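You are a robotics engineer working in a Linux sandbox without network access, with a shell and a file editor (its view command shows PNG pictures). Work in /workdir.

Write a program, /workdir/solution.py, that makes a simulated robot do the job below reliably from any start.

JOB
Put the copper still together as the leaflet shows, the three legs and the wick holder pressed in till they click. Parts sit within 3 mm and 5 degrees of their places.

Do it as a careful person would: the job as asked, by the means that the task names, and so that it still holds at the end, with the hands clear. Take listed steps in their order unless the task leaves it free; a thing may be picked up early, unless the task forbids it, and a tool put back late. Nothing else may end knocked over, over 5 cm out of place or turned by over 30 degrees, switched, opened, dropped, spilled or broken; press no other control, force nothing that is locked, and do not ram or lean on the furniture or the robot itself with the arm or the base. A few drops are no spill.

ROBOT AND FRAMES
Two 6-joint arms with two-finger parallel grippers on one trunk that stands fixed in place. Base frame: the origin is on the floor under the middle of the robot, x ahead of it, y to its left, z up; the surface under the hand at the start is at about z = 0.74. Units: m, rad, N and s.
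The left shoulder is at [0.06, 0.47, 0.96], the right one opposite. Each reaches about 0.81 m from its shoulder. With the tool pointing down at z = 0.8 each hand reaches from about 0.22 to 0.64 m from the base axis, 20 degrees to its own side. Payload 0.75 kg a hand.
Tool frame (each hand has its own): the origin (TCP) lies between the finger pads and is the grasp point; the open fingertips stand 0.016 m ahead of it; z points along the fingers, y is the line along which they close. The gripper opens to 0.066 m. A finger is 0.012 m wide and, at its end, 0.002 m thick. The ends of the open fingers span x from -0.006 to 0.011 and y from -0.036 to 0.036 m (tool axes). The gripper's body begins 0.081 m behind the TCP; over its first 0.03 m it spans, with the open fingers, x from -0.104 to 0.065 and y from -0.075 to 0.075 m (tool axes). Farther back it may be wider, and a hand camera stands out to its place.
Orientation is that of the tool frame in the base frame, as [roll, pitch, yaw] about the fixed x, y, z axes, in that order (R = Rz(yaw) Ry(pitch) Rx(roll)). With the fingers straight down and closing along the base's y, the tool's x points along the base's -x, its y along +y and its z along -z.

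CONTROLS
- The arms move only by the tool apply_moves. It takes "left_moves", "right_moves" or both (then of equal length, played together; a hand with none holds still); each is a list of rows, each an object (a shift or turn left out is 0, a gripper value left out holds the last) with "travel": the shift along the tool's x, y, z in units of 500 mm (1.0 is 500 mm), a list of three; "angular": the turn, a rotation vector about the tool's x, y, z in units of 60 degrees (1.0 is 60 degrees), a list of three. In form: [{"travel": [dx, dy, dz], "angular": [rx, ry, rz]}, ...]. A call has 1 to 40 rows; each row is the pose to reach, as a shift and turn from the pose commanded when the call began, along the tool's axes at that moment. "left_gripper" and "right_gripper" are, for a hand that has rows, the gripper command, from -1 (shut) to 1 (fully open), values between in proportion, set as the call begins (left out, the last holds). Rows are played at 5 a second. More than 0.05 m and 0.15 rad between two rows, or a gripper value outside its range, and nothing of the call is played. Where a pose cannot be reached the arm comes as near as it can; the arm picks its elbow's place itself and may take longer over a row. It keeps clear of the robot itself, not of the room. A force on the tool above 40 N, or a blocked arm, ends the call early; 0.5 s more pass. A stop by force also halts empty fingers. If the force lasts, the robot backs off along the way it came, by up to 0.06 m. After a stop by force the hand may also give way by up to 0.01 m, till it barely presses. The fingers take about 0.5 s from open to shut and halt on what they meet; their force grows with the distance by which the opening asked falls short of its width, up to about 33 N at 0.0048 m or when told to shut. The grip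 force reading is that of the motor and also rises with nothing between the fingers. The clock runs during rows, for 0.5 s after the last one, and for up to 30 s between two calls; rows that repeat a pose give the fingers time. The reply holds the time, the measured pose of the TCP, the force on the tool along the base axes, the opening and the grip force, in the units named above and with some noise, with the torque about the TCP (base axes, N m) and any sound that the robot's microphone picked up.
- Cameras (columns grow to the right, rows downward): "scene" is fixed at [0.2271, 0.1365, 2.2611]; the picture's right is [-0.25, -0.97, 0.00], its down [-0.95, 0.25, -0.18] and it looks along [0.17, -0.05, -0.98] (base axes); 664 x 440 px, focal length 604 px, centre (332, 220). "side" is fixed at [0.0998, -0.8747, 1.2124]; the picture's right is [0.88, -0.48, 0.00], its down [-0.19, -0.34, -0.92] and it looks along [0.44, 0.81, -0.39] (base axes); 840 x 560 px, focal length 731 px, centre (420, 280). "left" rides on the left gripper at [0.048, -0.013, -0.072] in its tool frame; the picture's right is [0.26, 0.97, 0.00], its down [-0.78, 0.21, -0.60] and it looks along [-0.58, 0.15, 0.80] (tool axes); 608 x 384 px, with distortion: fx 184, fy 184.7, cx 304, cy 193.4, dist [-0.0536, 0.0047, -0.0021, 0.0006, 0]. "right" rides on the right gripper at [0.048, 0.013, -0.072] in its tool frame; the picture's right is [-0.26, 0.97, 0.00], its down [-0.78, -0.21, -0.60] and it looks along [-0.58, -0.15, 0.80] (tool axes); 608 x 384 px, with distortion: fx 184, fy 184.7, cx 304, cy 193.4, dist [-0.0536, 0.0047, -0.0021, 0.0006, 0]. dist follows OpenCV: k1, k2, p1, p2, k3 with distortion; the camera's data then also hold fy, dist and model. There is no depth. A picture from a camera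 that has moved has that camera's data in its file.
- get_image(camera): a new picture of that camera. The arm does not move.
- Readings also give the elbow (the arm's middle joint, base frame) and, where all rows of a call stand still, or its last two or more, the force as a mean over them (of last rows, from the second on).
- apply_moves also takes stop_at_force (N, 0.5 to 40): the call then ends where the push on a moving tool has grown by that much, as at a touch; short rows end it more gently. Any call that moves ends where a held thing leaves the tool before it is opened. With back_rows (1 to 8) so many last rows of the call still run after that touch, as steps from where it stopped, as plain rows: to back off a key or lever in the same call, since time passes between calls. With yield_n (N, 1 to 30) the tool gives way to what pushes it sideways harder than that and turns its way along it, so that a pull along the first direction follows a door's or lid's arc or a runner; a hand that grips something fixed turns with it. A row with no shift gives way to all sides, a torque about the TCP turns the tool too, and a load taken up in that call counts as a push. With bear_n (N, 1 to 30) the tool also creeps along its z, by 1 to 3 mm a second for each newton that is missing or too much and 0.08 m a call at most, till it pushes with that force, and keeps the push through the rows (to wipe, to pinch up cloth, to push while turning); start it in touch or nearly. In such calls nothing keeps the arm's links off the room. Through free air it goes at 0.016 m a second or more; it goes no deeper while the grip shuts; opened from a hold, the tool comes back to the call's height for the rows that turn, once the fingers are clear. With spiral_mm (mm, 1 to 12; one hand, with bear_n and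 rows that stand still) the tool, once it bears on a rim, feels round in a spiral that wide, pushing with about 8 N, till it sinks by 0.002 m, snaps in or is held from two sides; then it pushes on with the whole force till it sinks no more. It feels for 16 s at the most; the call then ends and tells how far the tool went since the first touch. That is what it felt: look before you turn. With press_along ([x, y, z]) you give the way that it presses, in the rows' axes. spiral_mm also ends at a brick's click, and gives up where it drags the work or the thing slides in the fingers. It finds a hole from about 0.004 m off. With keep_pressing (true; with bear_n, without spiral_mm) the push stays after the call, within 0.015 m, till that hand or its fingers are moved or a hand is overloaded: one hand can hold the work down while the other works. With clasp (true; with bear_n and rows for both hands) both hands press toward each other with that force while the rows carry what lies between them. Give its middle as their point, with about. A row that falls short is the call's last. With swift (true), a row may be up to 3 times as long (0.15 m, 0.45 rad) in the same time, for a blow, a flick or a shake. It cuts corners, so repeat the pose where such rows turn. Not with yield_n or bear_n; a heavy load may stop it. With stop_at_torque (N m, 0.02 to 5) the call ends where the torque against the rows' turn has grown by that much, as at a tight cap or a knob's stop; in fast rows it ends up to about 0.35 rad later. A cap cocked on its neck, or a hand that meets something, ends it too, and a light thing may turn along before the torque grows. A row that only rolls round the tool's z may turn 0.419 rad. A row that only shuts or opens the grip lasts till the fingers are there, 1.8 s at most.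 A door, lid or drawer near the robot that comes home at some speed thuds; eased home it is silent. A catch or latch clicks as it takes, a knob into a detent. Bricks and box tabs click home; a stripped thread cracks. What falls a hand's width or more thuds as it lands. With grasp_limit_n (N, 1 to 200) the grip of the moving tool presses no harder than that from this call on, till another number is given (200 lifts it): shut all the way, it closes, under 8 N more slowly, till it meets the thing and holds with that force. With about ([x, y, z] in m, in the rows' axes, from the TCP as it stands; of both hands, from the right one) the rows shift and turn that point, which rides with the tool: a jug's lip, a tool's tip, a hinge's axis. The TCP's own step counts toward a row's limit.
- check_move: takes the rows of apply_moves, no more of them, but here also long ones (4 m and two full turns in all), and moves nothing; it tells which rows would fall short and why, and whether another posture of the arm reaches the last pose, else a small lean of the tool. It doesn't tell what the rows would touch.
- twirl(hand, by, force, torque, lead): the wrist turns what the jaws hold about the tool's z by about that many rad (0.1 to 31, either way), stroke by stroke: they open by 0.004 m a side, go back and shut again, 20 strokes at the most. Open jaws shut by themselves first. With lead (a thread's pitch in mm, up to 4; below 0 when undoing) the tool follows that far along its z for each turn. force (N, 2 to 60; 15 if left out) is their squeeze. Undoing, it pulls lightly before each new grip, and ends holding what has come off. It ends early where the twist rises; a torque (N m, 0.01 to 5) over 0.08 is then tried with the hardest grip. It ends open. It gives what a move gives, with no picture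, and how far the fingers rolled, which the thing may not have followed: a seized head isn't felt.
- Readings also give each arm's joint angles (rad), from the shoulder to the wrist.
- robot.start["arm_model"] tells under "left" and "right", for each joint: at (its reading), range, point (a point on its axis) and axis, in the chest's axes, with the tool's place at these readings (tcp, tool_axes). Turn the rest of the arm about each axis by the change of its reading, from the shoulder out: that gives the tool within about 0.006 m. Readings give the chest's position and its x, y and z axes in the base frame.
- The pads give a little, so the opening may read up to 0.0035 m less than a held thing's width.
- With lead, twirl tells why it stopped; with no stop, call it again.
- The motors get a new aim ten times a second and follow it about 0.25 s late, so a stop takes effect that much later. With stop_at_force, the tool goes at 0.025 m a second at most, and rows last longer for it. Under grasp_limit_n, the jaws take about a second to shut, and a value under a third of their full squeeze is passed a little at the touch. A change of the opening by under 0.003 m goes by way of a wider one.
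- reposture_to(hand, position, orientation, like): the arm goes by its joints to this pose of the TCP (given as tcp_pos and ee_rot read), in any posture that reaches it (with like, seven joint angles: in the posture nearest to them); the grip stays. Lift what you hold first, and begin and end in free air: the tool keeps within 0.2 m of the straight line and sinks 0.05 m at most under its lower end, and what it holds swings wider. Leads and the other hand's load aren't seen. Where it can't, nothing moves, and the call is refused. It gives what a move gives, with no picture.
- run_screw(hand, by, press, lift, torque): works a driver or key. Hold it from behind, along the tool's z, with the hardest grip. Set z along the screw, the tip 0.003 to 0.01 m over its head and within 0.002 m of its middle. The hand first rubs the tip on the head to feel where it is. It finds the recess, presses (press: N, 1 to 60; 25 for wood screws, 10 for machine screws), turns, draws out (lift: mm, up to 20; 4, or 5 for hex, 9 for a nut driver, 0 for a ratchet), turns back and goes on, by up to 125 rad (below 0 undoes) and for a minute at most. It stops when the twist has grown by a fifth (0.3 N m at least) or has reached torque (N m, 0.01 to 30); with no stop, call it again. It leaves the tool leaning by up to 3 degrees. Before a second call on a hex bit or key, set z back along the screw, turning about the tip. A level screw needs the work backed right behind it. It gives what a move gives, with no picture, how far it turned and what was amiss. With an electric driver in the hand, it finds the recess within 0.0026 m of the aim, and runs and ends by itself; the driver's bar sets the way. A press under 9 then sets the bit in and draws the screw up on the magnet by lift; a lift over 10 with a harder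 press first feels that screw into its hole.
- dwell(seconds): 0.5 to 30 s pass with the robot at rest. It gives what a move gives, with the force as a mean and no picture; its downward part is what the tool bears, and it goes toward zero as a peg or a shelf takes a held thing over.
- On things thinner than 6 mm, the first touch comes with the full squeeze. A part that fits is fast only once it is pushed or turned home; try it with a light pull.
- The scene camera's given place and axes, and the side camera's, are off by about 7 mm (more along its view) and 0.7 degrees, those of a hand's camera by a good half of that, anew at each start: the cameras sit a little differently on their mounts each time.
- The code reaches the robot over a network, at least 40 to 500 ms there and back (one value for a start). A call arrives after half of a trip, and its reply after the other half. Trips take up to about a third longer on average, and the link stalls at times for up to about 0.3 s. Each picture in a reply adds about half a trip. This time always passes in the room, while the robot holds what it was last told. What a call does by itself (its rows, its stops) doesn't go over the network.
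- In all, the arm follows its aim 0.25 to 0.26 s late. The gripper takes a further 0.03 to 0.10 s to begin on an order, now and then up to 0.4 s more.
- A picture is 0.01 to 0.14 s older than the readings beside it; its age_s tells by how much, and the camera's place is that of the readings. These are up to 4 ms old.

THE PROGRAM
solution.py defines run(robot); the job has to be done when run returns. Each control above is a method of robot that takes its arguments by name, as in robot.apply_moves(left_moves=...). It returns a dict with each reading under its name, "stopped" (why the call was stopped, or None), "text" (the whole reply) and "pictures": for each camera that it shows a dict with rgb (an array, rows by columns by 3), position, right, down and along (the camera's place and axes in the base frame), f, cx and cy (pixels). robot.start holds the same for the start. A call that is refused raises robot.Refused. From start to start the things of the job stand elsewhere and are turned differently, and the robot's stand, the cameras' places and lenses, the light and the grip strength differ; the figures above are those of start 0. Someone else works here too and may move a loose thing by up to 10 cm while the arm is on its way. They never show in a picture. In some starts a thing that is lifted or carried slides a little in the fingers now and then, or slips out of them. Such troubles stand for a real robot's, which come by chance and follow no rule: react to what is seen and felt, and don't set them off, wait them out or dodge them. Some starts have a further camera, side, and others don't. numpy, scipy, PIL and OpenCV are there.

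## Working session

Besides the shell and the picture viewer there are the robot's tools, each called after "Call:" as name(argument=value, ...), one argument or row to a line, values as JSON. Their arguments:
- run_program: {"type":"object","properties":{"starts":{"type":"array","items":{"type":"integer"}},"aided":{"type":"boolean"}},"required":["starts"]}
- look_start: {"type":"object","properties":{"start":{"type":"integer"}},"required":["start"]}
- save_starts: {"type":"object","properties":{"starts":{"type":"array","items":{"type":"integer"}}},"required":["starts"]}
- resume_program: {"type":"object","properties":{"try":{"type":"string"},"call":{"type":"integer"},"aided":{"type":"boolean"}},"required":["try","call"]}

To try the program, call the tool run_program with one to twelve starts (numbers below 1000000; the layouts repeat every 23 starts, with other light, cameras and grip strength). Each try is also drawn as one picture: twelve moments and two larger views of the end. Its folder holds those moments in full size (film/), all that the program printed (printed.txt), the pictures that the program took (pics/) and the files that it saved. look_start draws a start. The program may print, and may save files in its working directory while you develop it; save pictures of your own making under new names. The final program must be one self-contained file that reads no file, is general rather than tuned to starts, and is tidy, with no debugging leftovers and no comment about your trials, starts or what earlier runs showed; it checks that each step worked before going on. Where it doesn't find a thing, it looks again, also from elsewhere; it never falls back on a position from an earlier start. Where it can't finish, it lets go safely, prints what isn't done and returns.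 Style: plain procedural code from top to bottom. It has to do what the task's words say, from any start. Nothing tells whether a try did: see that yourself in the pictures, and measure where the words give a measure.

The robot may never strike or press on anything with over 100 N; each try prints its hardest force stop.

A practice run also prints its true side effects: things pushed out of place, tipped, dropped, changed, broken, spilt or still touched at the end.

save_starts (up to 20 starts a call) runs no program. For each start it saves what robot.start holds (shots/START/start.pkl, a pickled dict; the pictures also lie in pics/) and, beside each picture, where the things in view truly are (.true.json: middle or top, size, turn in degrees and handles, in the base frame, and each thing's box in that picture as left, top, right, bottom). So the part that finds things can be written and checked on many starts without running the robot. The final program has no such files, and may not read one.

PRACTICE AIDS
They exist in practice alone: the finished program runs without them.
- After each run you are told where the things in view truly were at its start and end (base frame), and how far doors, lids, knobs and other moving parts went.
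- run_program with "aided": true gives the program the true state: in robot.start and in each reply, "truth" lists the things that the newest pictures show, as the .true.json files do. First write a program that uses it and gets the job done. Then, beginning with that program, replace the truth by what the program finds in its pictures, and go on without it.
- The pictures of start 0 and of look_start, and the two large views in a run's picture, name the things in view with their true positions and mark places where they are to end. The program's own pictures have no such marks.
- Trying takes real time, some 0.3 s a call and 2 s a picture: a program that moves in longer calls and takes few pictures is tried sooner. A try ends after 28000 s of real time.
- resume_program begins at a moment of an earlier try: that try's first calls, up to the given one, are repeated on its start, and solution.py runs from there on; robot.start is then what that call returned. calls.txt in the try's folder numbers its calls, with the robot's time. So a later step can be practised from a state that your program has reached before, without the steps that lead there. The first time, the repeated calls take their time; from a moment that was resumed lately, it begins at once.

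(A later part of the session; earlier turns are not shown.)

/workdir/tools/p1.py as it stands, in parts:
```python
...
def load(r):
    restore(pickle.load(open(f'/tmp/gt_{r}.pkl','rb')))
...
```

```bash
cd /workdir; cat src/g_move.py
```

```text
# ---------------------------------------------------------------- moving the arms
# Friction leaves each joint behind its AIM by some slack, on the side it came from, so the aims lead by as much.

BAND, EASE = np.array([2.2, 3.5, 5.3, 3, 3.7, 3.3]) * 1e-3, np.array([1, 0.7, 2.5, 2, 3, 3]) * 1e-3
SAG = np.array([0, 10, 2, 0, 4, 0]) * 1e-3
MOUNT = {'left': frame((0.0483, -0.0128, -0.0727), rot((-0.5437, -0.4187, 1.2642))),
         'right': frame((0.0482, 0.0129, -0.0724), rot((-0.4481, -0.5824, 1.7593)))}
STIFFNESS = np.array([150, 240, 240, 25, 90, 10])
AIM, BIAS, READ, CLICKED = {}, {}, {}, set()


def slack(q):
    """How far friction holds each joint back; the shoulder's grows with the arm's reach."""
    out = np.linalg.norm(apply(links(q)[1], Z * FOREARM)[..., :2], axis=-1, keepdims=True)
    return BAND + 0.034 * out * np.eye(6)[1]


def listen(reply):
    if 'snap' in reply.get('text', ''):
        CLICKED.update(name for name in map(held, HANDS) if name in CLICKING)
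    return reply


def note(reply):
    """Takes in the readings of a reply."""
    listen(reply)
    for hand in HANDS:
        roll, pitch, yaw = reply[hand + '_ee_rot']
        READ[hand] = frame(reply[hand + '_tcp_pos']) @ about(2, yaw) @ about(1, pitch) @ about(0, roll)
        q = joints_for(inv(SHOULDER[hand]) @ READ[hand] @ screw(BIAS[hand]))
        if np.isnan(q).any():
            q = np.delete(reply[hand + '_joint angles'], 2) * ([-1, 1, 1, -1, 1, -1] if hand == 'left' else 1)
        if np.abs(q - JOINTS.get(hand, q)).max() > 0.005:
            loosen(hand, np.abs(q - JOINTS[hand]).max())
        JOINTS[hand], OPENING[hand] = q, reply[hand + '_opening']
        if held(hand) and OPENING[hand] < 0.0025:
            forget(held(hand))
    return reply


def send(robot, hand, aims, **options):
    """Plays rows through some joint aims."""
    for k in range(0, len(aims), 40):
        rows = [dict(travel=(D[:3, 3] / 0.5).tolist(), angular=(rotvec(D[:3, :3]) / (60 * DEG)).tolist())
                for D in inv(links(AIM[hand] - SAG)[2]) @ links(np.array(aims[k:k + 40]) - SAG)[2]]
        reply = note(robot.apply_moves(**{hand + '_moves': rows}, **options))
        AIM[hand] = aims[k + len(rows) - 1]
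        if reply['stopped']:
            AIM[hand] = JOINTS[hand] + SAG
            break
    return reply


def follow(robot, hand, postures, touching=False, **options):
    """Takes an arm through some postures, first taking up the slack of the joints that turn back."""
    postures = np.vstack([JOINTS[hand], postures])
    if not np.isfinite(postures).all():
        return dict(stopped='out of reach', text='')
    k = np.arange(len(postures))
    lead = slack(postures) * np.tanh((postures[np.minimum(k + 2, k[-1])] - postures[np.maximum(k - 4, 0)]) / EASE)
    aims = postures + lead
    aims = np.vstack([AIM[hand], aims[int(np.abs(aims[0] - AIM[hand]).max() < 0.009):]])
    while stride(hand, aims).max() > 0.042:
        step, u = spread(np.ceil(stride(hand, aims) / 0.04 + 1e-6).astype(int))
        aims = np.vstack([aims[0], aims[step] + (u + 0.5 / np.bincount(step)[step])[:, None] * np.diff(aims, axis=0)[step]])
    reply = send(robot, hand, [*aims[1:], aims[-1]], **options)
    if not touching:
        # Part of any miss is chance and passes, so after a short move only part of it is laid to the aim.
        AIM[hand] = AIM[hand] + min(1, 0.4 + 3 * np.ptp(postures, axis=0).max()) * (JOINTS[hand] + lead[-1] - AIM[hand])
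    return reply


def glide(robot, hand, T, step=0.008, **options):
    """Takes the tool along a straight line."""
    start = world(hand)
    count = int(max(np.linalg.norm((T - start)[:3, 3]), 0.15 * np.linalg.norm(rotvec(inv(start)[:3, :3] @ T[:3, :3]))) / step) + 1
    return follow(robot, hand, reach(hand, np.array([blend(start, T, (k + 1) / count) for k in range(count)])), **options)


def go(robot, hand, goal):
    """Takes an arm to a posture round whatever is in the way."""
    if np.abs(goal - JOINTS[hand]).max() < 0.02:
        return True
    way = find_way(hand, goal)
    return way is not None and not follow(robot, hand, way)['stopped']


def travel(robot, hand, goal, *then):
    """Like go, but the other arm is sent home if it bars the way or the postures that are to follow."""
    postures, points = np.array([goal, *then]), hand_skin(0.066, held(hand))
    if not np.isfinite(postures).all():
        return False
    maps = heights(things(), other(hand), [JOINTS[other(hand)]])
    alone = clearance(heights(things()), hand, postures, points)
    if np.any(clearance(maps, hand, postures, points) < np.minimum(alone, 0.017) - 0.001) or find_way(hand, goal) is None:
        go(robot, other(hand), HOME[other(hand)])
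    return go(robot, hand, goal)


def grip(robot, hand, opening):
    """Sets the fingers while the arm holds still, and waits until they have opened that far or have shut and stand still."""
    for _ in range(5):
        before = OPENING[hand]
        reply = send(robot, hand, [AIM[hand]] * 2, **{hand + '_gripper': float(opening / 0.033 - 1)})
        if abs(OPENING[hand] - opening) < 0.002 or opening == 0 and abs(OPENING[hand] - before) < 0.001:
            break
    return reply


def push(robot, hand, point, force):
    """Leads the joints by as much as makes the tool push straight down on a point with that force."""
    give = joint_twists(JOINTS[hand]).T @ np.r_[-Z, cross(point - SHOULDER[hand][:3, 3], -Z)] * force / STIFFNESS
    aim = JOINTS[hand] + give + slack(JOINTS[hand]) * np.tanh(give / EASE)
    return send(robot, hand, [(AIM[hand] + aim) / 2, aim, aim, aim])


def withdraw(robot, hand, rise=0.05):
    """Lifts a hand clear of what is between its fingers, as far as the arm reaches."""
    for share in (1, 0.7, 0.4):
        T = frame(share * rise * way_out(world(hand))) @ world(hand)
        if allowed(reach(hand, T)):
            return glide(robot, hand, T)
    return follow(robot, hand, [raised(hand, JOINTS[hand], rise)])


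# ---------------------------------------------------------------- looking

ASIDE = {hand: HOME[hand] * [-1.2, 1, 1, 1, 1, 1] for hand in HANDS}
TOUR = ((0.45, 0.2), (0.6, 0.16), (0.68, 0.38), (0.52, 0.42), (0.34, 0.42), (0.34, 0.14), (0.46, 0.02))
MISSES, USUAL = {}, {}


def snap(robot, camera):
    """A new view. A hand's picture also gives that hand's pose more finely than the readings do."""
    picture = listen(robot.get_image(camera=camera))['pictures'][camera]
    if camera in HANDS:
        T = camera_pose(picture) @ inv(MOUNT[camera])
        BIAS[camera] = 0.5 * (BIAS[camera] + twist_of(inv(READ[camera]) @ T))
        q = joints_for(inv(SHOULDER[camera]) @ T)
        JOINTS[camera] = q if np.isfinite(q).all() else JOINTS[camera]
    elif camera + ' eye' not in POSE:
        enter(camera + ' eye', camera_pose(picture), (5, 5, 8), 0.6)
    return make_view(camera, picture)


def look(robot, cameras, keen=(), tries=1):
    """Takes pictures and brings the model into line with them. The things in keen get a wider search if they don't fit.
    Gives the share of each thing's edges that was found."""
    views, names = [snap(robot, camera) for camera in cameras], [name for name in things() if name != 'leaflet']
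    result = best_fit(views, names, tries, (6, 3) if tries == 1 else (9, 5, 3))
    for name in keen:
        if result['match'].get(name, 1) < max(0.35, 0.85 * USUAL.get(name, 0.5)) and result['count'][name] > 25:
            kept = COV.copy()
            doubt(name, *((4, 8) if name in PARTS else ((6, 6, 0), (0, 0, 3))))
            x = best_fit(views, [part for part in names if rides_with(part, name)], 10, (18, 10, 5, 3))['x']
            x[:SLOT[name].start], x[SLOT[name].stop:] = np.split(result['x'], [SLOT[name].start, SLOT[name].stop])[::2]
            wider = fit(views, names, (4, 3), x)
            trace('wider', name, result['match'][name], wider['match'].get(name), wider['score'] - result['score'])
            if wider['match'].get(name, 0) > max(0.33, result['match'][name] + 0.05) and wider['score'] > result['score']:
                result = wider
            else:
                COV[:] = kept
    for name, match in accept(result)['match'].items():
        if result['count'][name] > 50 and match < 0.24:
            MISSES[name] = MISSES.get(name, 0) + 1
        elif result['count'][name] > 50 and match > 0.36:
            MISSES[name], USUAL[name] = 0, match
    return result['match']


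def look_at(robot, hand, point, fars=(0.15, 0.2, 0.27), downs=(20, 35, 50), unlike=()):
    """Brings a hand's camera where it sees a point well, from another side than some given eyes."""
    q, eyes, merit = lookouts(hand, point, fars, downs, heights())
    if len(q):
        near = [name for name in things() if name in PARTS and np.linalg.norm(centre(name) - point) < 0.02]
        bodies = [(SOLIDS[name], world(name)) for name in things() if name not in near and PARENT[name] != hand]
        merit += 4 * visible(bodies, point + 0.012 * np.array([Z, X, -X, Y, -Y]), eyes) - 6 * np.linalg.norm(eyes - point, axis=1)
        for eye in unlike:
            merit += 2.5 * np.minimum(angle(eyes - point, eye - point), 0.7)
    return any(travel(robot, hand, q[k]) for k in np.argsort(-merit)[:3])


def nearer(point):
    return HANDS[int(point[1] < 0)]


def views_of(robot, hand, points, fars, downs):
    """A hand's view of each of some points, each from another side than the one before."""
    eyes = []
    for point in points:
        if look_at(robot, hand, point, fars, downs, eyes):
            view = snap(robot, hand)
            accept(best_fit([view], things(), 3, (10, 6, 3)))
            eyes = [world(hand + ' eye')[:3, 3]]
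            yield view


def tour(hand):
    return [np.array([x, y if hand == 'left' else -y, TABLE + 0.03]) for x, y in TOUR]


def examine(robot, name, T):
    """Looks from near at a place where a part may be, and takes it into the model if it is there."""
    point = apply(T, MIDDLE[name])
    views = list(views_of(robot, nearer(point), [point] * 3, SIZE[name] + np.array([0.125, 0.155, 0.19]), (15, 30, 42)))
    recognise(name, views, [unroll(view) for view in views], BENCH[np.linalg.norm(BENCH - point[:2], axis=1) < 0.1], [T], True, 15)


def overviews(robot, views):
    """Ever more views of the bench: those at hand, then one from above, then each hand's of its half."""
    if views:
        yield views
    for hand in HANDS:
        travel(robot, hand, ASIDE[hand])
    views = [snap(robot, 'scene')]
    yield views
    for hand in HANDS:
        views = views + list(views_of(robot, hand, tour(hand), (0.26, 0.32), (5, 18, 32)))
        travel(robot, hand, ASIDE[hand])
        yield views


def find(robot, name, views=()):
    """Looks for a thing anew all over the bench, and for a part from near wherever it seems to be."""
    riders, tried = {part: POSE[part] for part in things() if PARENT[part] == name}, []
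    for lost in (*riders, name):
        forget(lost)
    MISSES[name] = 0
    for views in overviews(robot, views):
        sheets = [unroll(view) for view in views]
        if name not in PARTS:
            recognise(name, views, sheets, BENCH, enough=30)
        for evidence, _, T in ranked(search(name, views, sheets, BENCH, True)) if name in PARTS else ():
            if name not in POSE and evidence > 0 and sum(np.linalg.norm(T[:3, 3] - P) < 0.04 for P in tried) < 1 + (evidence > 10):
                tried += [T[:3, 3]] * (1 + (len(views) > 1))
                examine(robot, name, T)
        if name in POSE:
            for part, T in riders.items():
                enter(part, T, 1, 1, name)
            return True
    return False


def review(robot):
    """Takes a closer look at the things whose edges were missed, and looks for those that are gone."""
    for name in [name for name in things() if MISSES.get(name, 0) > (name in PARTS)]:
        trace('review', name, MISSES[name])
        point = centre(name)
        if look_at(robot, nearer(point), point, *([] if name in PARTS else [(0.26, 0.32), (5, 18, 32)])):
            MISSES[name] = 0
            if look(robot, [nearer(point)], [name]).get(name, 1) < 0.33:
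                find(robot, name)


def begin(robot):
    """Sets up the model with what is known of any such robot, and swings the arms out of the view from above."""
    for hand in HANDS:
        enter(hand + ' root', SHOULDER[hand], (5, 2, 1.5), (0.3, 0.6, 0.1))
        enter(hand + ' joints', np.zeros(6), (12, 8, 8), (1.8, 1.5, 2.2), hand + ' root')
        enter(hand + ' flange', EYE, 1, 0.4, hand + ' joints')
        enter(hand, EYE, 0.4, 0.09, hand + ' flange')
        enter(hand + ' eye', MOUNT[hand], (3, 3, 4.5), 0.3, hand)
        BIAS[hand] = np.zeros(6)
    note(robot.start)
    for hand in HANDS:
        AIM[hand] = JOINTS[hand]
        follow(robot, hand, [raised(hand, JOINTS[hand], 0.05), np.r_[JOINTS[hand][:1], HOME[hand][1:]], ASIDE[hand]], **{hand + '_gripper': 1})


def survey(robot):
    """Finds the large things from above, then looks over the bench with each hand, gauging its camera, and finds the parts."""
    views = [snap(robot, 'scene')]
    sheet = unroll(views[0], ())
    for name in ('base', *FURNITURE):
        enter(name, search(name, views, [sheet], BENCH)[2], (4, 4, 0.2), (0.05, 0.05, 1.5))
    accept(fit(views, things(), (5, 3)))
    for hand in HANDS:
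        eyes = []
        for point in tour(hand):
            if look_at(robot, hand, point, (0.3, 0.34), (5, 18, 32), eyes[-1:]):
                view = snap(robot, hand)
                if len(eyes) < 2:
                    accept(best_fit([view], [hand + ' finger', hand + ' thumb'], 8, (14, 8, 5, 3)))
                result = best_fit([view], things(), *((14, (24, 14, 8, 5, 3)) if len(eyes) < 2 else (3, (10, 6, 3))))
                trace('tour', hand, {k: round(v, 2) for k, v in result['match'].items()})
                if result['match'].get('base', 1) < 0.3 and result['count']['base'] > 90:
                    find(robot, 'base')
                    result = best_fit([view], things(), 14, (24, 14, 8, 5, 3))
                accept(result)
                views.append(view)
                eyes.append(world(hand + ' eye', view['joints'])[:3, 3])
        travel(robot, hand, ASIDE[hand])
    sort_out([snap(robot, 'scene'), *views[1:]])


def sort_out(views):
    sheets = [unroll(view, ('leaflet',)) for view in views]
    for name in FURNITURE[1:]:
        guesses = [world(name) @ at(x, y) for x, y in ((0, 0), (9, 0), (-9, 0), (0, 9), (0, -9))]
        recognise(name, views, sheets, BENCH, guesses)
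    for name in sorted(PARTS, key=lambda part: (part not in HOLDERS, -SIZE[part])):
        recognise(name, views, sheets, BENCH, [world(tray) @ T for tray, T in HOLDERS.get(name, ()) if tray in POSE])
```

```bash
cd /workdir; cat src/h_job.py tools/devtail.py tools/build.sh tools/tr.sh
```

```text
# ---------------------------------------------------------------- taking a part

def pick(robot, hand, name, G, width):
    """Takes a part with the tool at G in the part's frame, and lifts it."""
    def above(rise):
        T = squared(world(name)) @ G
        T[:3, 3] = apply(world(name), apply(G, PINCH)) - T[:3, :3] @ PINCH + rise * way_out(T)
        return T

    def miss():
        return twist_of(frame(-PINCH) @ inv(world(hand)) @ above(0) @ frame(PINCH))

    if OPENING[hand] < 0.06:
        grip(robot, hand, 0.066)
    if not travel(robot, hand, reach(hand, above(0.05)), reach(hand, above(0))):
        return False
    if PARENT[name]:
        hand_over(name, None)
    doubt(name, 1, 1.5)
    match = look(robot, [hand], [name], 3).get(name, 0)
    trace('pick', name, match, miss() * 1000)
    if match < 0.3:
        MISSES[name] = 2
        return False
    glide(robot, hand, above(0.024), **{hand + '_gripper': opening_for(width) / 0.033 - 1})
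    for attempt in range(4):
        match = look(robot, [hand], [name]).get(name, 0)
        trace('pick', name, match, miss() * 1000)
        if attempt == 3 or np.all(np.abs(miss()[:3]) < [1.3 * MM, 1.3 * MM, 1.6 * MM]):
            break
        glide(robot, hand, above(0))
    in_hand = frame(PINCH) @ screw(miss() * [1, 0, 1, 0, 1, 0]) @ frame(-PINCH) @ inv(G)
    reply = grip(robot, hand, 0)
    trace('shut', OPENING[hand] * 1000, reply[hand + '_grip_force'])
    if abs(OPENING[hand] - width) > 0.005:
        grip(robot, hand, opening_for(width))
        withdraw(robot, hand)
        doubt(name, 2, 4)
        return False
    enter(name, in_hand, 1, 2, hand)
    CLICKED.discard(name)
    withdraw(robot, hand)
    if held(hand):
        match = look(robot, [hand], [name], 3).get(name, 0)
        trace('lifted', OPENING[hand] * 1000, match, twist_of(frame(-PINCH) @ POSE[name] @ inv(in_hand) @ frame(PINCH)) * 1000)
    return held(hand) == name


# ---------------------------------------------------------------- putting it down

def watch(robot, name, point, postures):
    """Brings the free hand where it sees a point from the side while the other works there in some postures."""
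    hand = PARENT[name]
    free = other(hand)
    q, eyes, merit = lookouts(free, point, (0.13, 0.16, 0.2, 0.25, 0.32), (45, 58, 70), heights((), hand, [JOINTS[hand], *postures]))
    if len(q):
        bodies = [(SOLIDS[thing], world(thing)) for thing in things() if thing not in (name, STEPS[name][0])]
        bodies += arm_bodies(hand, {hand: postures[0]}, OPENING[hand]).values()
        own = world(hand + ' eye', {hand: postures[0]})[:3, 3]
        merit += 5 * visible(bodies, point + 0.012 * np.array([Z, 2 * Z, X + Z, Z - X, Y + Z, Z - Y]), eyes)
        merit += 2 * np.sin(angle(eyes - point, own - point)) - 14 * np.linalg.norm(eyes - point, axis=1)
    return any(go(robot, free, q[k]) for k in np.argsort(-merit)[:3])


def offset(name, goal, up=0):
    """How far a part's feet, or points up from them, are beside and above their places at a goal, and how far it leans."""
    goal = nearest_turn(name, goal)
    gap = apply(world(name), FEET[name] + up) - apply(goal, FEET[name] + up)
    return np.linalg.norm(gap[:, :2], axis=1).max(), gap[:, 2].max(), angle(world(name)[:3, 2], goal[:3, 2])


def nearest_turn(name, goal):
    """The goal, turned about its axis as the part is, as far as that makes no difference."""
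    if name in ROUND:
        return frame(goal[:3, 3], swing(world(name)[:3, 2], goal[:3, 2]) @ world(name)[:3, :3])
    return max(goal @ likenesses(name), key=lambda T: T[:3, 0] @ world(name)[:3, 0])


def bring(robot, hand, name, goal, height, **options):
    """Takes the held part to that height above a goal."""
    if not held(hand):
        return dict(stopped='nothing held', text='')
    return glide(robot, hand, frame(Z * height) @ nearest_turn(name, goal) @ inv(POSE[name]), **options)


def lower(robot, hand, name, goal):
    """Lowers the held part in steps until something stops it or it is down at the goal."""
    while held(hand) and (height := offset(name, goal)[1]) > 0.0005:
        step = min(height + 0.002, 0.011 if 0.015 < height < STEPS[name][2] * MM - 0.003 else 0.007)
        reply = bring(robot, hand, name, goal, height - step, step=0.004, touching=True)
        trace('down', name in POSE and twist_of(inv(nearest_turn(name, goal)) @ world(name)) * 1000, (AIM[hand] - JOINTS[hand]) * 1000, reply.get(hand + '_wrist_force'))
        if not held(hand) or name in CLICKED or height - offset(name, goal)[1] < 0.45 * step:
            break


def carry(robot, hand, name, goal, depth):
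    """Takes the held part to hover over a goal, with the free hand watching if it is to go in somewhere.
    Gives the cameras to look with, or nothing if it failed."""
    turns = likenesses(name)
    if name in ROUND and goal[2, 2] < 0.99:
        turns = about(2, np.arange(72) * 5 * DEG)
    T = goal @ turns @ inv(POSE[name])
    merit = grip_merits(hand, T, opening_for(OPENING[hand]), heights(), depth + 0.022)
    if not np.isfinite(merit.max()):
        trace('no room to place')
        return []
    rises = depth + 0.022, depth + 0.004, 0, 0.055
    postures = reach(hand, np.array([frame(Z * rise) @ T[merit.argmax()] for rise in rises]))
    postures = postures[allowed(postures)]
    if not travel(robot, hand, *postures) or not held(hand):
        return []
    return [hand] + [other(hand)] * (depth > 0 and watch(robot, name, apply(goal, FEET[name].mean(0)) + Z * depth, postures[1:]))


def let_go(robot, hand, name, parent):
    """Eases off, opens the fingers and draws back."""
    follow(robot, hand, [JOINTS[hand]], touching=True)
    if held(hand):
        hand_over(name, parent)
        doubt(name, 1, 2)
    grip(robot, hand, opening_for(OPENING[hand]))
    withdraw(robot, hand, 0.045)


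def put_by(robot, hand, name, pose):
    """Sets the held part down on a free spot."""
    if carry(robot, hand, name, pose, 0):
        doubt(name, 1, 3)
        look(robot, [hand], [name], 3)
        lower(robot, hand, name, frame(-Z * 0.002) @ pose)
        let_go(robot, hand, name, None)
        if name in POSE and look(robot, [hand], [name], 4).get(name, 0) < 0.36:
            MISSES[name] = 2


def gauge(robot, cameras, name, tries=1):
    """Looks at a part and its seat. Gives its offset from there, endless if either is lost."""
    support = STEPS[name][0]
    if name in POSE:
        doubt(name, 0.4, 1)
        doubt('base', (0.3, 0.3, 0), (0, 0, 0.1))
        if support != 'base':
            doubt(support, 0.3, 0.3)
        match = look(robot, cameras, dict.fromkeys(['base', support, name]), tries)
        trace('check', *[round(match.get(n, -1), 2) for n in (name, support, 'base')], twist_of(inv(nearest_turn(name, seat(name))) @ world(name)) * 1000)
    lost = name not in POSE or any(MISSES.get(thing, 0) > 1 for thing in ('base', support, name))
    return (np.inf,) * 3 if lost else offset(name, seat(name))


def fit_in(robot, hand, name):
    """Puts the held part on its seat and lets go; it stays in the hand if it won't go in."""
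    depth = STEPS[name][2] * MM
    cameras = carry(robot, hand, name, seat(name), depth)
    if not cameras:
        return
    doubt(name, 1, 3)
    beside, height, _ = gauge(robot, cameras, name, 4)
    for attempt in range(6):
        for near in np.array([1.1, 1.2, 1.5, 1.8]) * MM:
            if beside == np.inf or beside < near and height < depth + 0.013 or height < depth - 0.003:
                break
            bring(robot, hand, name, seat(name), max(depth + 0.005, height - 0.012))
            beside, height, _ = gauge(robot, cameras, name)
        if beside == np.inf:
            break
        lower(robot, hand, name, frame(level(attempt * 2.4) * MM * (attempt > 1)) @ seat(name))
        beside, height, _ = gauge(robot, cameras, name)
        for force in (6, 10, 14, 18) if name in CLICKING else (5,):
            if beside < 0.002 and name not in CLICKED and (height > 0.0015 or name in CLICKING):
                reply = push(robot, hand, world(name)[:3, 3], force)
                trace('push', force, reply[hand + '_wrist_force'], (AIM[hand] - JOINTS[hand]) * 1000)
                beside, height, _ = gauge(robot, cameras, name)
        if name in CLICKED or height < (0.0015 if attempt < 2 else 0.003):
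            let_go(robot, hand, name, 'base')
            beside, height, lean = gauge(robot, cameras, name, 4)
            trace('PLACED', name, beside * 1000, height * 1000, lean / DEG, name in POSE and twist_of(inv(world('base')) @ world(name))[:3] * 1000, name in POSE and twist_of(inv(world(STEPS[name][0])) @ world(name))[:3] * 1000)
            return
        if beside < np.inf:
            bring(robot, hand, name, seat(name), height + 0.002 if height < depth - 0.005 else depth + 0.004)
            beside, height, _ = gauge(robot, cameras, name)
    if held(hand):
        withdraw(robot, hand, max(0.01, depth + 0.02 - offset(name, seat(name))[1]))


# ---------------------------------------------------------------- the job

def seated(name):
    if PARENT.get(name) != 'base' or MISSES.get(name, 0) > 1:
        return False
    beside, height, lean = offset(name, seat(name), MIDDLE[name] * (name in ROUND))
    return beside < 0.0035 and height < 0.003 and lean < 5 * DEG


def advance(robot, name):
    """One attempt at a part: finding it, taking it and either seating it or putting it by for a better grip."""
    plan = (name in POSE or find(robot, name)) and plan_carry(name)
    if plan and pick(robot, *plan[:1], name, *plan[1:3]):
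        hand, _, _, halfway = plan
        if halfway is None:
            fit_in(robot, hand, name)
        else:
            put_by(robot, hand, name, halfway)
        for pose in resting_poses(name, heights()) if held(hand) else ():
            if held(hand):
                put_by(robot, hand, name, pose)


def assemble(robot):
    attempts = dict.fromkeys(STEPS, 0)
    while (name := next((name for name in STEPS if not seated(name)), None)) and attempts[name] < 3:
        attempts[name] += 1
        trace('STEP', name)
        advance(robot, name)
        review(robot)
    if name:
        print('Not done: the', name, 'and the parts after it.')
    for hand in HANDS:
        travel(robot, hand, HOME[hand])


def run(robot):
    begin(robot)
    survey(robot)
    assemble(robot)


# ---- DEV
import ctypes, pickle, time, os, sys, traceback
_c = ctypes.CDLL(None); _c.mallopt(-3, 1 << 25); _c.mallopt(-1, 1 << 26)
cv2.setNumThreads(1)
np.set_printoptions(precision=1, suppress=True, linewidth=200)
DEV = dict(n=0, pic=0, t0=time.time(), clock=0, truth=None)
def trace(*a):
    with open('trace.txt', 'a') as f: print(f"[{DEV['n']} p{DEV['pic']} {DEV['clock']:.0f}s]", *[round(x, 2) if isinstance(x, float) else x for x in a], file=f)
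def dump(*item):
    with open('log.pkl', 'ab') as f: pickle.dump(item, f)
def state():
    return dict(POSE=dict(POSE), PARENT=dict(PARENT), SLOT=dict(SLOT), COV=COV[:6 * len(SLOT), :6 * len(SLOT)].copy(), JOINTS=dict(JOINTS), OPENING=dict(OPENING), AIM=dict(AIM), MISSES=dict(MISSES), BIAS=dict(BIAS), USUAL=dict(USUAL), READ=dict(READ), CLICKED=set(CLICKED))
class Spy:
    def __init__(s, r): s.r = r; s.start = r.start; s.Refused = r.Refused
    def __getattr__(s, k):
        def f(**a):
            g = getattr(s.r, k)(**a); DEV['n'] += 1; DEV['clock'] = g.get('clock', DEV['clock']); DEV['truth'] = g.get('truth') or DEV['truth']
            if k == 'get_image' and 'heard' in g['text']: trace('REPLY pic', [l for l in g['text'].split('\n') if 'heard' in l])
            if k != 'get_image':
                dump('call', DEV['n'], k, a, {x: y for x, y in g.items() if x != 'pictures'})
                extra = [l for l in g['text'].split('\n') if not l.startswith(('left_', 'right_', 'clock', 'chest', 'left joints', 'right joints', 'stops so far'))]
                if extra or g['stopped']: trace('REPLY', extra)
            return g
        return f
_snap, _accept, _follow, _run, _advance = snap, accept, follow, run, advance
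def advance(robot, name):
    dump('step', DEV['n'], name, state(), DEV['pic'], DEV['clock']); return _advance(robot, name)
def resumed(robot):
    if robot.start.get('clock', 0) < 1: return False
    st, n = pickle.load(open('/workdir/resume.pkl', 'rb')); DEV['n'] = n
    for k, v in st.items():
        if k == 'COV': COV[:len(v), :len(v)] = v
        else: globals()[k].update(v)
    note(robot.start); return True
def snap(robot, camera):
    v = _snap(robot, camera); DEV['pic'] += 1; v['id'] = DEV['pic']
    cv2.imwrite(f"v{v['id']:03d}.png", v['rgb'][..., ::-1], [cv2.IMWRITE_PNG_COMPRESSION, 1])
    dump('view', DEV['n'], {k: x for k, x in v.items() if k != 'rgb'}, state(), DEV['truth']); return v
def accept(result, *a, **k):
    r = _accept(result, *a, **k); dump('fit', DEV['n'], DEV['pic'], dict(POSE), dict(PARENT), r['match'], r['count']); return r
def follow(robot, hand, postures, *a, **k):
    q0, a0 = JOINTS[hand], AIM[hand] - JOINTS[hand]; r = _follow(robot, hand, postures, *a, **k)
    dump('follow', DEV['n'], hand, q0, a0, np.array(postures), JOINTS[hand], a, k); return r
def run(robot):
    try: assemble(Spy(robot)) if resumed(robot) else _run(Spy(robot))
    except BaseException: print(traceback.format_exc()[-900:])
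    dump('end', DEV['n'], state())
    import resource; print(f"calls {DEV['n']} pics {DEV['pic']} cpu {time.process_time():.0f} wall {time.time() - DEV['t0']:.0f} mem {resource.getrusage(0).ru_maxrss >> 10}")
#!/bin/bash
# build.sh [final] : concatenates src/[a-h]_*.py into solution.py (dev build adds tools/devtail.py and an optional extra file)
cd /workdir
if [ "$1" = final ]; then cat src/[a-h]_*.py | grep -v '^ *trace(' > solution.py
else (echo "import os; os.environ['OPENBLAS_NUM_THREADS']='1'"; cat src/[a-h]_*.py $1 tools/devtail.py) > solution.py; fi
python3 -m py_compile solution.py && wc -l solution.py
#!/bin/bash
# tr.sh RUN [grep pattern] : filtered trace
d=$(ls -d /workdir/runs/*$1 | tail -1); grep -E "${2:-.}" $d/trace.txt | sed 's/  */ /g; s/\[ /[/g; s/ \]/]/g; s/\.0*\([] ]\)/\1/g' | cut -c1-${3:-170} | uniq
```

```bash
cd /workdir; cat tools/p1.py tools/p2.py tools/core.py tools/sub.py tools/res.py; ls /tmp/gt_* /tmp/rec_* 2>/dev/null
```

```text
# p1.py runs : plays the planner through the whole job on the recognised layouts
from r2 import *
import core
def load(r):
    restore(pickle.load(open(f'/tmp/gt_{r}.pkl','rb')))
def play(r):
    out=[];info=[];t0=time.process_time()
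    core.trace=lambda *a: info.append(a)
    def step(n,p):
        s=f" {p['hand'][0]}{info[-1][3]:.0f}"
        if p['halfway'] is not None:
            H=p['halfway'];s+=f">({H[0,3]:.2f},{H[1,3]:.2f},{'AIR' if p.get('held_out') else round(angle(H[:3,2],Z)/DEG)})";POSE[n]=H;PARENT[n]=None
            if p.get('held_out'): h=p['hand'];JOINTS[h]=reach(h,H@p['grip']);OPENING[h]=p['width'];PARENT[n]=h;POSE[n]=inv(p['grip'])
        return s
    for n in STEPS:
        s=''
        for k in range(6):
            p=plan_carry(n);m=info[-1][3]
            if not p:
                b=in_the_way(n);s+=f' blocked by {b}'
                p2=b and plan_carry(b[0],[centre(n)])
                if not p2: break
                s+=step(b[0],p2);continue
            s+=step(n,p)
            if p['halfway'] is None: break
        if not p or p['halfway'] is not None: s+=f' FAIL at {centre(n)[:2].round(2)}'
        if k or not p or m<-7: out.append(n[:6]+s)
        POSE[n]=inv(world('base'))@seat(n);PARENT[n]='base'
    print(r[4:] if r[0]=='t' else r[9:],f'{time.process_time()-t0:.0f}s',' | '.join(out),flush=True)
if __name__=='__main__':
  for r in sys.argv[1:]: load(r);play(r)
# p2.py run part : why no grip
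from r2 import *
import core
def upto(r,name):
    restore(pickle.load(open(f'/tmp/gt_{r}.pkl','rb')))
    for n in STEPS:
        if n==name: break
        POSE[n]=inv(world('base'))@seat(n);PARENT[n]='base'
if __name__=='__main__':
  for a in sys.argv[1:]:
    r,name=a.split(':');name=[n for n in PARTS if n.startswith(name)][0];upto(r,name);maps=heights([name]);poses,widths,costs=GRIPS[name];start=squared(world(name))
    print(a,centre(name),'axis',world(name)[:3,2],'leans',[round(angle(G[:3,2],-Z)/DEG) for G in poses][:20])
    for hand in HANDS:
      for what,pose,rise in (('first',start,.05),('last',seat(name),STEPS[name][2]*MM+.022)):
        T=(pose@likenesses(name)@poses[:,None]).reshape(-1,4,4);T=T[T[:,2,2]<0.1];ab=T.copy();ab[:,:3,3]+=rise*way_out(T);q,o=reach(hand,T),reach(hand,ab);cost=np.maximum(strain(q),strain(o))
        k=cost<6;gap=clearance(maps,hand,q[k],hand_skin(opening_for(widths[0]))) if k.any() else np.array([-1.])
        print('  ',hand,what,'poses',len(T),'reach',allowed(q).sum(),'above',np.isfinite(cost).sum(),'easy',k.sum(),'best gaps',np.sort(gap)[::-1][:3]*1000,'good grips',np.flatnonzero(np.isfinite(grip_table(hand,name,pose,maps,rise)[0]))[:20])
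import sys,pickle,json,glob,time,os
sys.path[:0]=['/workdir/tools']
import ctypes;_c=ctypes.CDLL(None);_c.mallopt(-3,1<<25);_c.mallopt(-1,1<<28)
from geo import pics,load
from mont import mont
for f in sorted(glob.glob('/workdir/src/[a-h]_*.py')): exec(compile(open(f).read(),f,'exec'))
np.set_printoptions(precision=2,suppress=True,linewidth=170)
from scipy.spatial.transform import Rotation
FULL={'still base':'base','spirit burner':'burner','pot ring':'ring','copper pot':'pot','herb grid':'grid','herb column':'column','onion head':'onion head','catch bottle':'bottle','porcelain funnel':'funnel','cooler bracket':'bracket','cooling pot':'cooling pot','cooling coil':'coil','swan neck pipe':'pipe','thermometer':'thermometer','wick holder':'wick holder','stand leg':'first leg'}
def true_pose(t):
    n=FULL[t['name']];T=frame(t['centre'],rot(Z*np.radians(t['yaw'])))
    return T@frame([0,-0.0135 if n=='bracket' else 0,-t['size'][2]/2])
def drawn(view,names=None,scale=1,gamma=0.8,bodies=None,box=None):
    v=posed(view);B=bodies or scenery(v);names=[n for n in (names or things()) if n in B and (n not in SOLIDS or in_sight(v,B,n))]
    im=(255*(v['rgb'][...,::-1]/255)**gamma).astype(np.uint8);o=np.zeros(2)
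    if box is not None:
        c,size=box;u=project(v,c);r=max(12,size/2/np.linalg.norm(c-v['T'][:3,3])*v['f'][0]/max(0.5,unit(c-v['T'][:3,3])@v['T'][:3,2]));n=scale;s=n/(2*r);f=-1 if v['T'][2,1]>0 else 1
        M=np.array([[s*f,0,n/2-s*f*u[0]],[0,s*f,n/2-s*f*u[1]]]);sz=(n,n)
    else: M=np.array([[scale,0,(scale-1)/2],[0,scale,(scale-1)/2]],float);sz=tuple((v['size']*scale).astype(int))
    im=cv2.warpAffine(im,M,sz,flags=cv2.INTER_CUBIC)
    if names:
        for u in edges_in(v,B,names,3)[1]@M[:,:2].T+M[:,2]: cv2.circle(im,(int(u[0]*16),int(u[1]*16)),14,(255,60,0),-1,cv2.LINE_AA,4)
    return im
MOUNT={'left':frame([.0483,-.0128,-.0727],rot([-.5437,-.4187,1.2642])),'right':frame([.0482,.0129,-.0724],rot([-.4481,-.5824,1.7593]))}
def boot(r):
    POSE.clear();PARENT.clear();SLOT.clear();COV[:]=0
    for h in HANDS:
        enter(h+' root',SHOULDER[h],(5,2,1.5),(0.3,0.6,0.1));enter(h+' joints',np.zeros(6),(12,8,8),(1.8,1.5,2.2),h+' root')
        enter(h+' flange',EYE,1,0.4,h+' joints');enter(h,EYE,0.35,0.08,h+' flange');enter(h+' eye',MOUNT[h],(3,3,4.5),0.3,h)
    setr(r)
def setr(r):
    for h in HANDS:
        JOINTS[h]=joints_for(inv(SHOULDER[h])@frame(r[h+'_tcp_pos'],Rotation.from_euler('xyz',r[h+'_ee_rot']).as_matrix()));OPENING[h]=r[h+'_opening']
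def logview(p):
    setr(p['r'])
    if p['cam'] in HANDS: JOINTS[p['cam']]=joints_for(inv(SHOULDER[p['cam']])@camera_pose(p)@inv(MOUNT[p['cam']]))
    return make_view(p['cam'],p)
def sd(name,rel=None,point=None):
    B=basis(name)-basis(rel);c=centre(name) if point is None and name in SOLIDS else (world(name)[:3,3] if point is None else point)
    B=adjoint(frame(-c))@B;return np.sqrt(np.diag(B@COV@B.T))*([1000]*3+[57.3]*3)
def short(d): return ' '.join(f"{k[:7]}:{v:.2f}" for k,v in d.items())
def trace(*a): print(*a)
def rundir(r): return sorted(glob.glob(f'/workdir/runs/{r}' if '_' in r else f'/workdir/runs/*_start{r}'))[-1]
def readlog(r):
    d=rundir(r);L=[]
    with open(d+'/log.pkl','rb') as f:
        while 1:
            try: L.append(pickle.load(f))
            except Exception: break
    V={l[2]['id']:l for l in L if l[0]=='view'};F={l[2]:l for l in L if l[0]=='fit'}
    return dict(dir=d,L=L,V=V,F=F)
def restore(st):
    for k in ('POSE','PARENT','SLOT','JOINTS','OPENING','AIM','BIAS','MISSES'): globals()[k].clear();globals()[k].update(st.get(k,{}))
    n=len(st['COV']);COV[:]=0;COV[:n,:n]=st['COV']
def getview(R,i): return dict(R['V'][i][2],rgb=np.ascontiguousarray(cv2.imread(f"{R['dir']}/v{i:03d}.png")[...,::-1]))
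def atpic(R,i,after=True):
    restore(R['V'][i][3]);k=[j for j in R['F'] if i<=j<=i+1]
    if after and k: POSE.clear();POSE.update(R['F'][min(k)][3]);PARENT.update(R['F'][min(k)][4])
    return getview(R,i)
def sub(path, old, new, count=1):
    path='/workdir/'+path; s=open(path).read(); assert old in s, (path, old); open(path,'w').write(s.replace(old,new,count))
def between(path, a, b, new):
    path='/workdir/'+path; s=open(path).read(); i=s.index(a); j=s.index(b,i+1) if b else len(s); open(path,'w').write(s[:i]+new+s[j:])
# res.py RUN [index]: lists step boundaries, or writes resume.pkl for one
from core import *
R=readlog(sys.argv[1]);S=[l for l in R['L'] if l[0]=='step']
if len(sys.argv)<3: print([(i,l[1],l[2]) for i,l in enumerate(S)])
else: l=S[int(sys.argv[2])];pickle.dump((l[3],l[1]),open('/workdir/resume.pkl','wb'));print(R['dir'],'call',l[1],l[2],l[5])
/tmp/gt_016_start19.pkl
/tmp/gt_017_start0.pkl
/tmp/gt_017_start1.pkl
/tmp/gt_017_start10.pkl
/tmp/gt_017_start12.pkl
/tmp/gt_017_start13.pkl
/tmp/gt_017_start14.pkl
/tmp/gt_017_start15.pkl
/tmp/gt_017_start17.pkl
/tmp/gt_017_start20.pkl
/tmp/gt_017_start7.pkl
/tmp/gt_017_start9.pkl
/tmp/gt_tru_11.pkl
/tmp/gt_tru_16.pkl
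/tmp/gt_tru_18.pkl
/tmp/gt_tru_2.pkl
/tmp/gt_tru_21.pkl
/tmp/gt_tru_22.pkl
/tmp/gt_tru_3.pkl
/tmp/gt_tru_4.pkl
/tmp/gt_tru_5.pkl
/tmp/gt_tru_6.pkl
/tmp/gt_tru_8.pkl
/tmp/rec_016_start19.pkl
/tmp/rec_017_start0.pkl
/tmp/rec_017_start1.pkl
/tmp/rec_017_start10.pkl
/tmp/rec_017_start12.pkl
/tmp/rec_017_start13.pkl
/tmp/rec_017_start14.pkl
/tmp/rec_017_start15.pkl
/tmp/rec_017_start17.pkl
/tmp/rec_017_start20.pkl
/tmp/rec_017_start7.pkl
/tmp/rec_017_start9.pkl
```

```bash
cd /workdir; export OPENBLAS_NUM_THREADS=1; sed -i 's/hand_skin(opening_for(widths\[0\]))/hand_skin(openings(widths[0])[1])/' tools/p2.py; cd tools; python3 p2.py tru_2:bracket tru_18:bracket tru_16:burner 2>&1 | cut -c1-250; cat p3.py
```

```text
tru_2:bracket [ 0.36 -0.08  0.76] axis [0. 0. 1.] leans [0, 10, 10, 18, 18, 25, 25, 32, 32, 40, 40, 47, 47, 55, 55, 65, 65, 78, 78, 90]
   left first poses 78 reach 23 above 23 easy 23 best gaps [20.7 20.7 20.7] good grips [ 0  1  2  3  4  5  6  7  8 20 21 22 23 24 25 26 27 28 65 66]
   left last poses 78 reach 7 above 7 easy 7 best gaps [-40.93 -63.17 -87.33] good grips []
   right first poses 78 reach 49 above 49 easy 49 best gaps [20.7 20.7 20.7] good grips [ 0  1  2  3  4  5  7  9 11 13 20 21 22 23 24 26 28 40 41 42]
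   right last poses 78 reach 3 above 2 easy 2 best gaps [6. 6.] good grips [56 81]
tru_18:bracket [ 0.36 -0.14  0.76] axis [0. 0. 1.] leans [0, 10, 10, 18, 18, 25, 25, 32, 32, 40, 40, 47, 47, 55, 55, 65, 65, 78, 78, 90]
   left first poses 78 reach 6 above 6 easy 6 best gaps [13.21 13.14 12.13] good grips [11 13 15 32]
   left last poses 78 reach 2 above 1 easy 1 best gaps [6.] good grips [56]
   right first poses 78 reach 57 above 57 easy 57 best gaps [15.7 15.7 15.7] good grips [ 0  1  2  3  4  5  6  7  8  9 10 20 21 22 23 24 25 26 27 28]
   right last poses 78 reach 0 above 0 easy 0 best gaps [-1000.] good grips []
tru_16:burner [0.78 0.31 0.76] axis [0. 0. 1.] leans [0, 10, 10, 18, 18, 25, 25, 32, 32, 40, 40, 47, 47, 55, 55, 65, 65, 78, 78, 90]
   left first poses 756 reach 0 above 0 easy 0 best gaps [-1000.] good grips []
   left last poses 756 reach 169 above 165 easy 163 best gaps [7.2 7.2 7.2] good grips [ 3  4  5  6  7  8  9 10 11 12 13 15]
   right first poses 756 reach 0 above 0 easy 0 best gaps [-1000.] good grips []
   right last poses 756 reach 0 above 0 easy 0 best gaps [-1000.] good grips []
# states of the other layouts, from the truth of the saved shots
from r2 import *
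from f1 import scene_of
def yawed(t,n):
    return frame(t['centre'],rot(Z*np.radians(t['yaw'])))@frame([0,-0.0135 if n=='bracket' else 0,-t['size'][2]/2])
for s in sys.argv[1:]:
    v,tr=scene_of(s);enter('leaflet',ranked(search('leaflet',[v],[unroll(v)],BENCH))[0][2],1,1);forget('scene eye')
    for k,t in tr.items():
        n=FULL[k];T=yawed(t,n)
        if t.get('tilt',0)>45: T=frame(t['centre'])@about(2,np.radians(t['yaw']))@about(0,np.radians(t['tilt']))@frame(-MIDDLE[n])
        if n=='first leg':
            L=T@inv(HOLDERS['third leg'][0][1]);L[2,3]=TABLE;enter('left tray',L,1,1)
            for leg in LEGS: enter(leg,L@HOLDERS[leg][0][1],1,1)
            continue
        if n=='pipe': L=T@inv(HOLDERS['pipe'][0][1]);L[2,3]=TABLE;enter('right tray',L,1,1)
        enter(n,T,1,1)
    savestate(f'/tmp/gt_tru_{s}.pkl')
```

```bash
cd /workdir; python3 - <<'E'
import json,glob
for s in (2,16,18):
    t=json.load(open(glob.glob(f'shots/{s}/pics/*scene*.true.json')[0]))
    t=t if isinstance(t,list) else t.get('things',t)
    print(s,[(x['name'],[round(c,3) for c in x['centre']],x.get('yaw'),x.get('tilt')) for x in t if x['name'] in ('still base','spirit burner','cooler bracket')])
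E
ls shots/16 shots/16/pics
```

```text
2 [('still base', [0.547, 0.089, 0.827], -77.0, 0), ('spirit burner', [0.693, 0.371, 0.759], -41.0, 0), ('cooler bracket', [0.356, -0.064, 0.76], 29.0, 6)]
16 [('still base', [0.568, 0.015, 0.827], -92.0, 0), ('spirit burner', [0.782, 0.31, 0.759], -76.0, 0), ('cooler bracket', [0.419, -0.201, 0.763], 168.0, 0)]
18 [('still base', [0.582, 0.093, 0.827], -89.0, 0), ('spirit burner', [0.435, 0.237, 0.759], 16.0, 0), ('cooler bracket', [0.373, -0.14, 0.763], -89.0, 0)]
shots/16:
pics
start.pkl

shots/16/pics:
000_left.json
000_left.png
000_left.true.json
000_right.json
000_right.png
000_right.true.json
000_scene.json
000_scene.png
000_scene.true.json
000_side.json
000_side.png
000_side.true.json
```

View /workdir/shots/16/pics/000_scene.png

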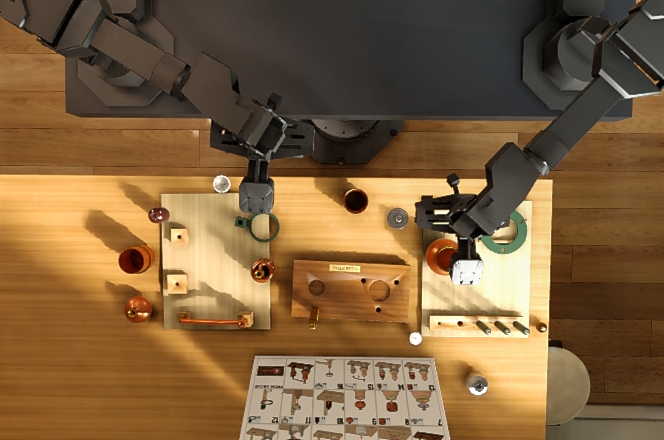

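```bash
cd /workdir; python3 - <<'E'
import pickle,numpy as np
s=pickle.load(open('shots/16/start.pkl','rb'))
m=s['arm_model']
for h in ('left','right'):
    print(h)
    for k,v in m[h].items():
        if k=='joints':
            for j in v: print('  ',j)
        else: print(' ',k,v)
print({k:v for k,v in s.items() if 'chest' in k})
E
```

```text
left
  at [0.73758, 0.24208, 0.0, 1.42942, -0.00192, 1.48353, 0.73618]
  range [[-3.05433, 3.05433], [-1.81514, 1.22173], [0.0, 0.0], [0.03491, 3.10669], [-3.05433, 3.05433], [-1.8326, 2.19911], [-3.05433, 3.05433]]
  point [[0.06, 0.47, -0.048], [0.06, 0.47, 0.0], [0.06, 0.47, 0.0], [0.156, 0.3827, 0.277], [0.3033, 0.2489, 0.2568], [0.3769, 0.182, 0.2468], [0.376, 0.1831, 0.142]]
  axis [[0.0, 0.0, -1.0], [0.6726, 0.74, 0.0], [0.0, 0.0, 0.0], [0.6726, 0.74, 0.0], [-0.7363, 0.6691, 0.1006], [0.6727, 0.7399, 0.0018], [0.0088, -0.0105, 0.9999]]
  slides [False, False, False, False, False, False, False]
  tcp [0.3752, 0.1841, 0.0471]
  tool_axes [[-1.0, 0.0009, 0.0081], [0.001, 0.9999, 0.0105], [-0.008, 0.0105, -0.9999]]
right
  at [1.04109, 0.14032, 0.0, 1.30551, 0.00052, 1.70676, 1.03882]
  range [[-3.05433, 3.05433], [-1.81514, 1.22173], [0.0, 0.0], [0.03491, 3.10669], [-3.05433, 3.05433], [-1.8326, 2.19911], [-3.05433, 3.05433]]
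  point [[0.06, -0.47, -0.0481], [0.06, -0.47, 0.0], [0.06, -0.47, 0.0], [0.111, -0.3829, 0.2887], [0.2112, -0.2117, 0.3137], [0.2614, -0.126, 0.3261], [0.2607, -0.127, 0.2214]]
  axis [[0.0, 0.0, 1.0], [-0.863, 0.5052, 0.0], [0.0, 0.0, 0.0], [-0.863, 0.5052, 0.0], [0.5013, 0.8563, 0.1246], [-0.863, 0.5052, 0.0005], [-0.006, -0.0092, -0.9999]]
  slides [False, False, False, False, False, False, False]
  tcp [0.2602, -0.1279, 0.1264]
  tool_axes [[-1.0, -0.0016, 0.0052], [-0.0017, 1.0, -0.0092], [-0.0052, -0.0092, -0.9999]]
{'chest position': [0.0001, 0.0, 0.9599], 'chest axes': [[1.0, 0.0, 0.0], [0.0, 1.0, 0.0], [0.0, 0.0, 1.0]]}
```

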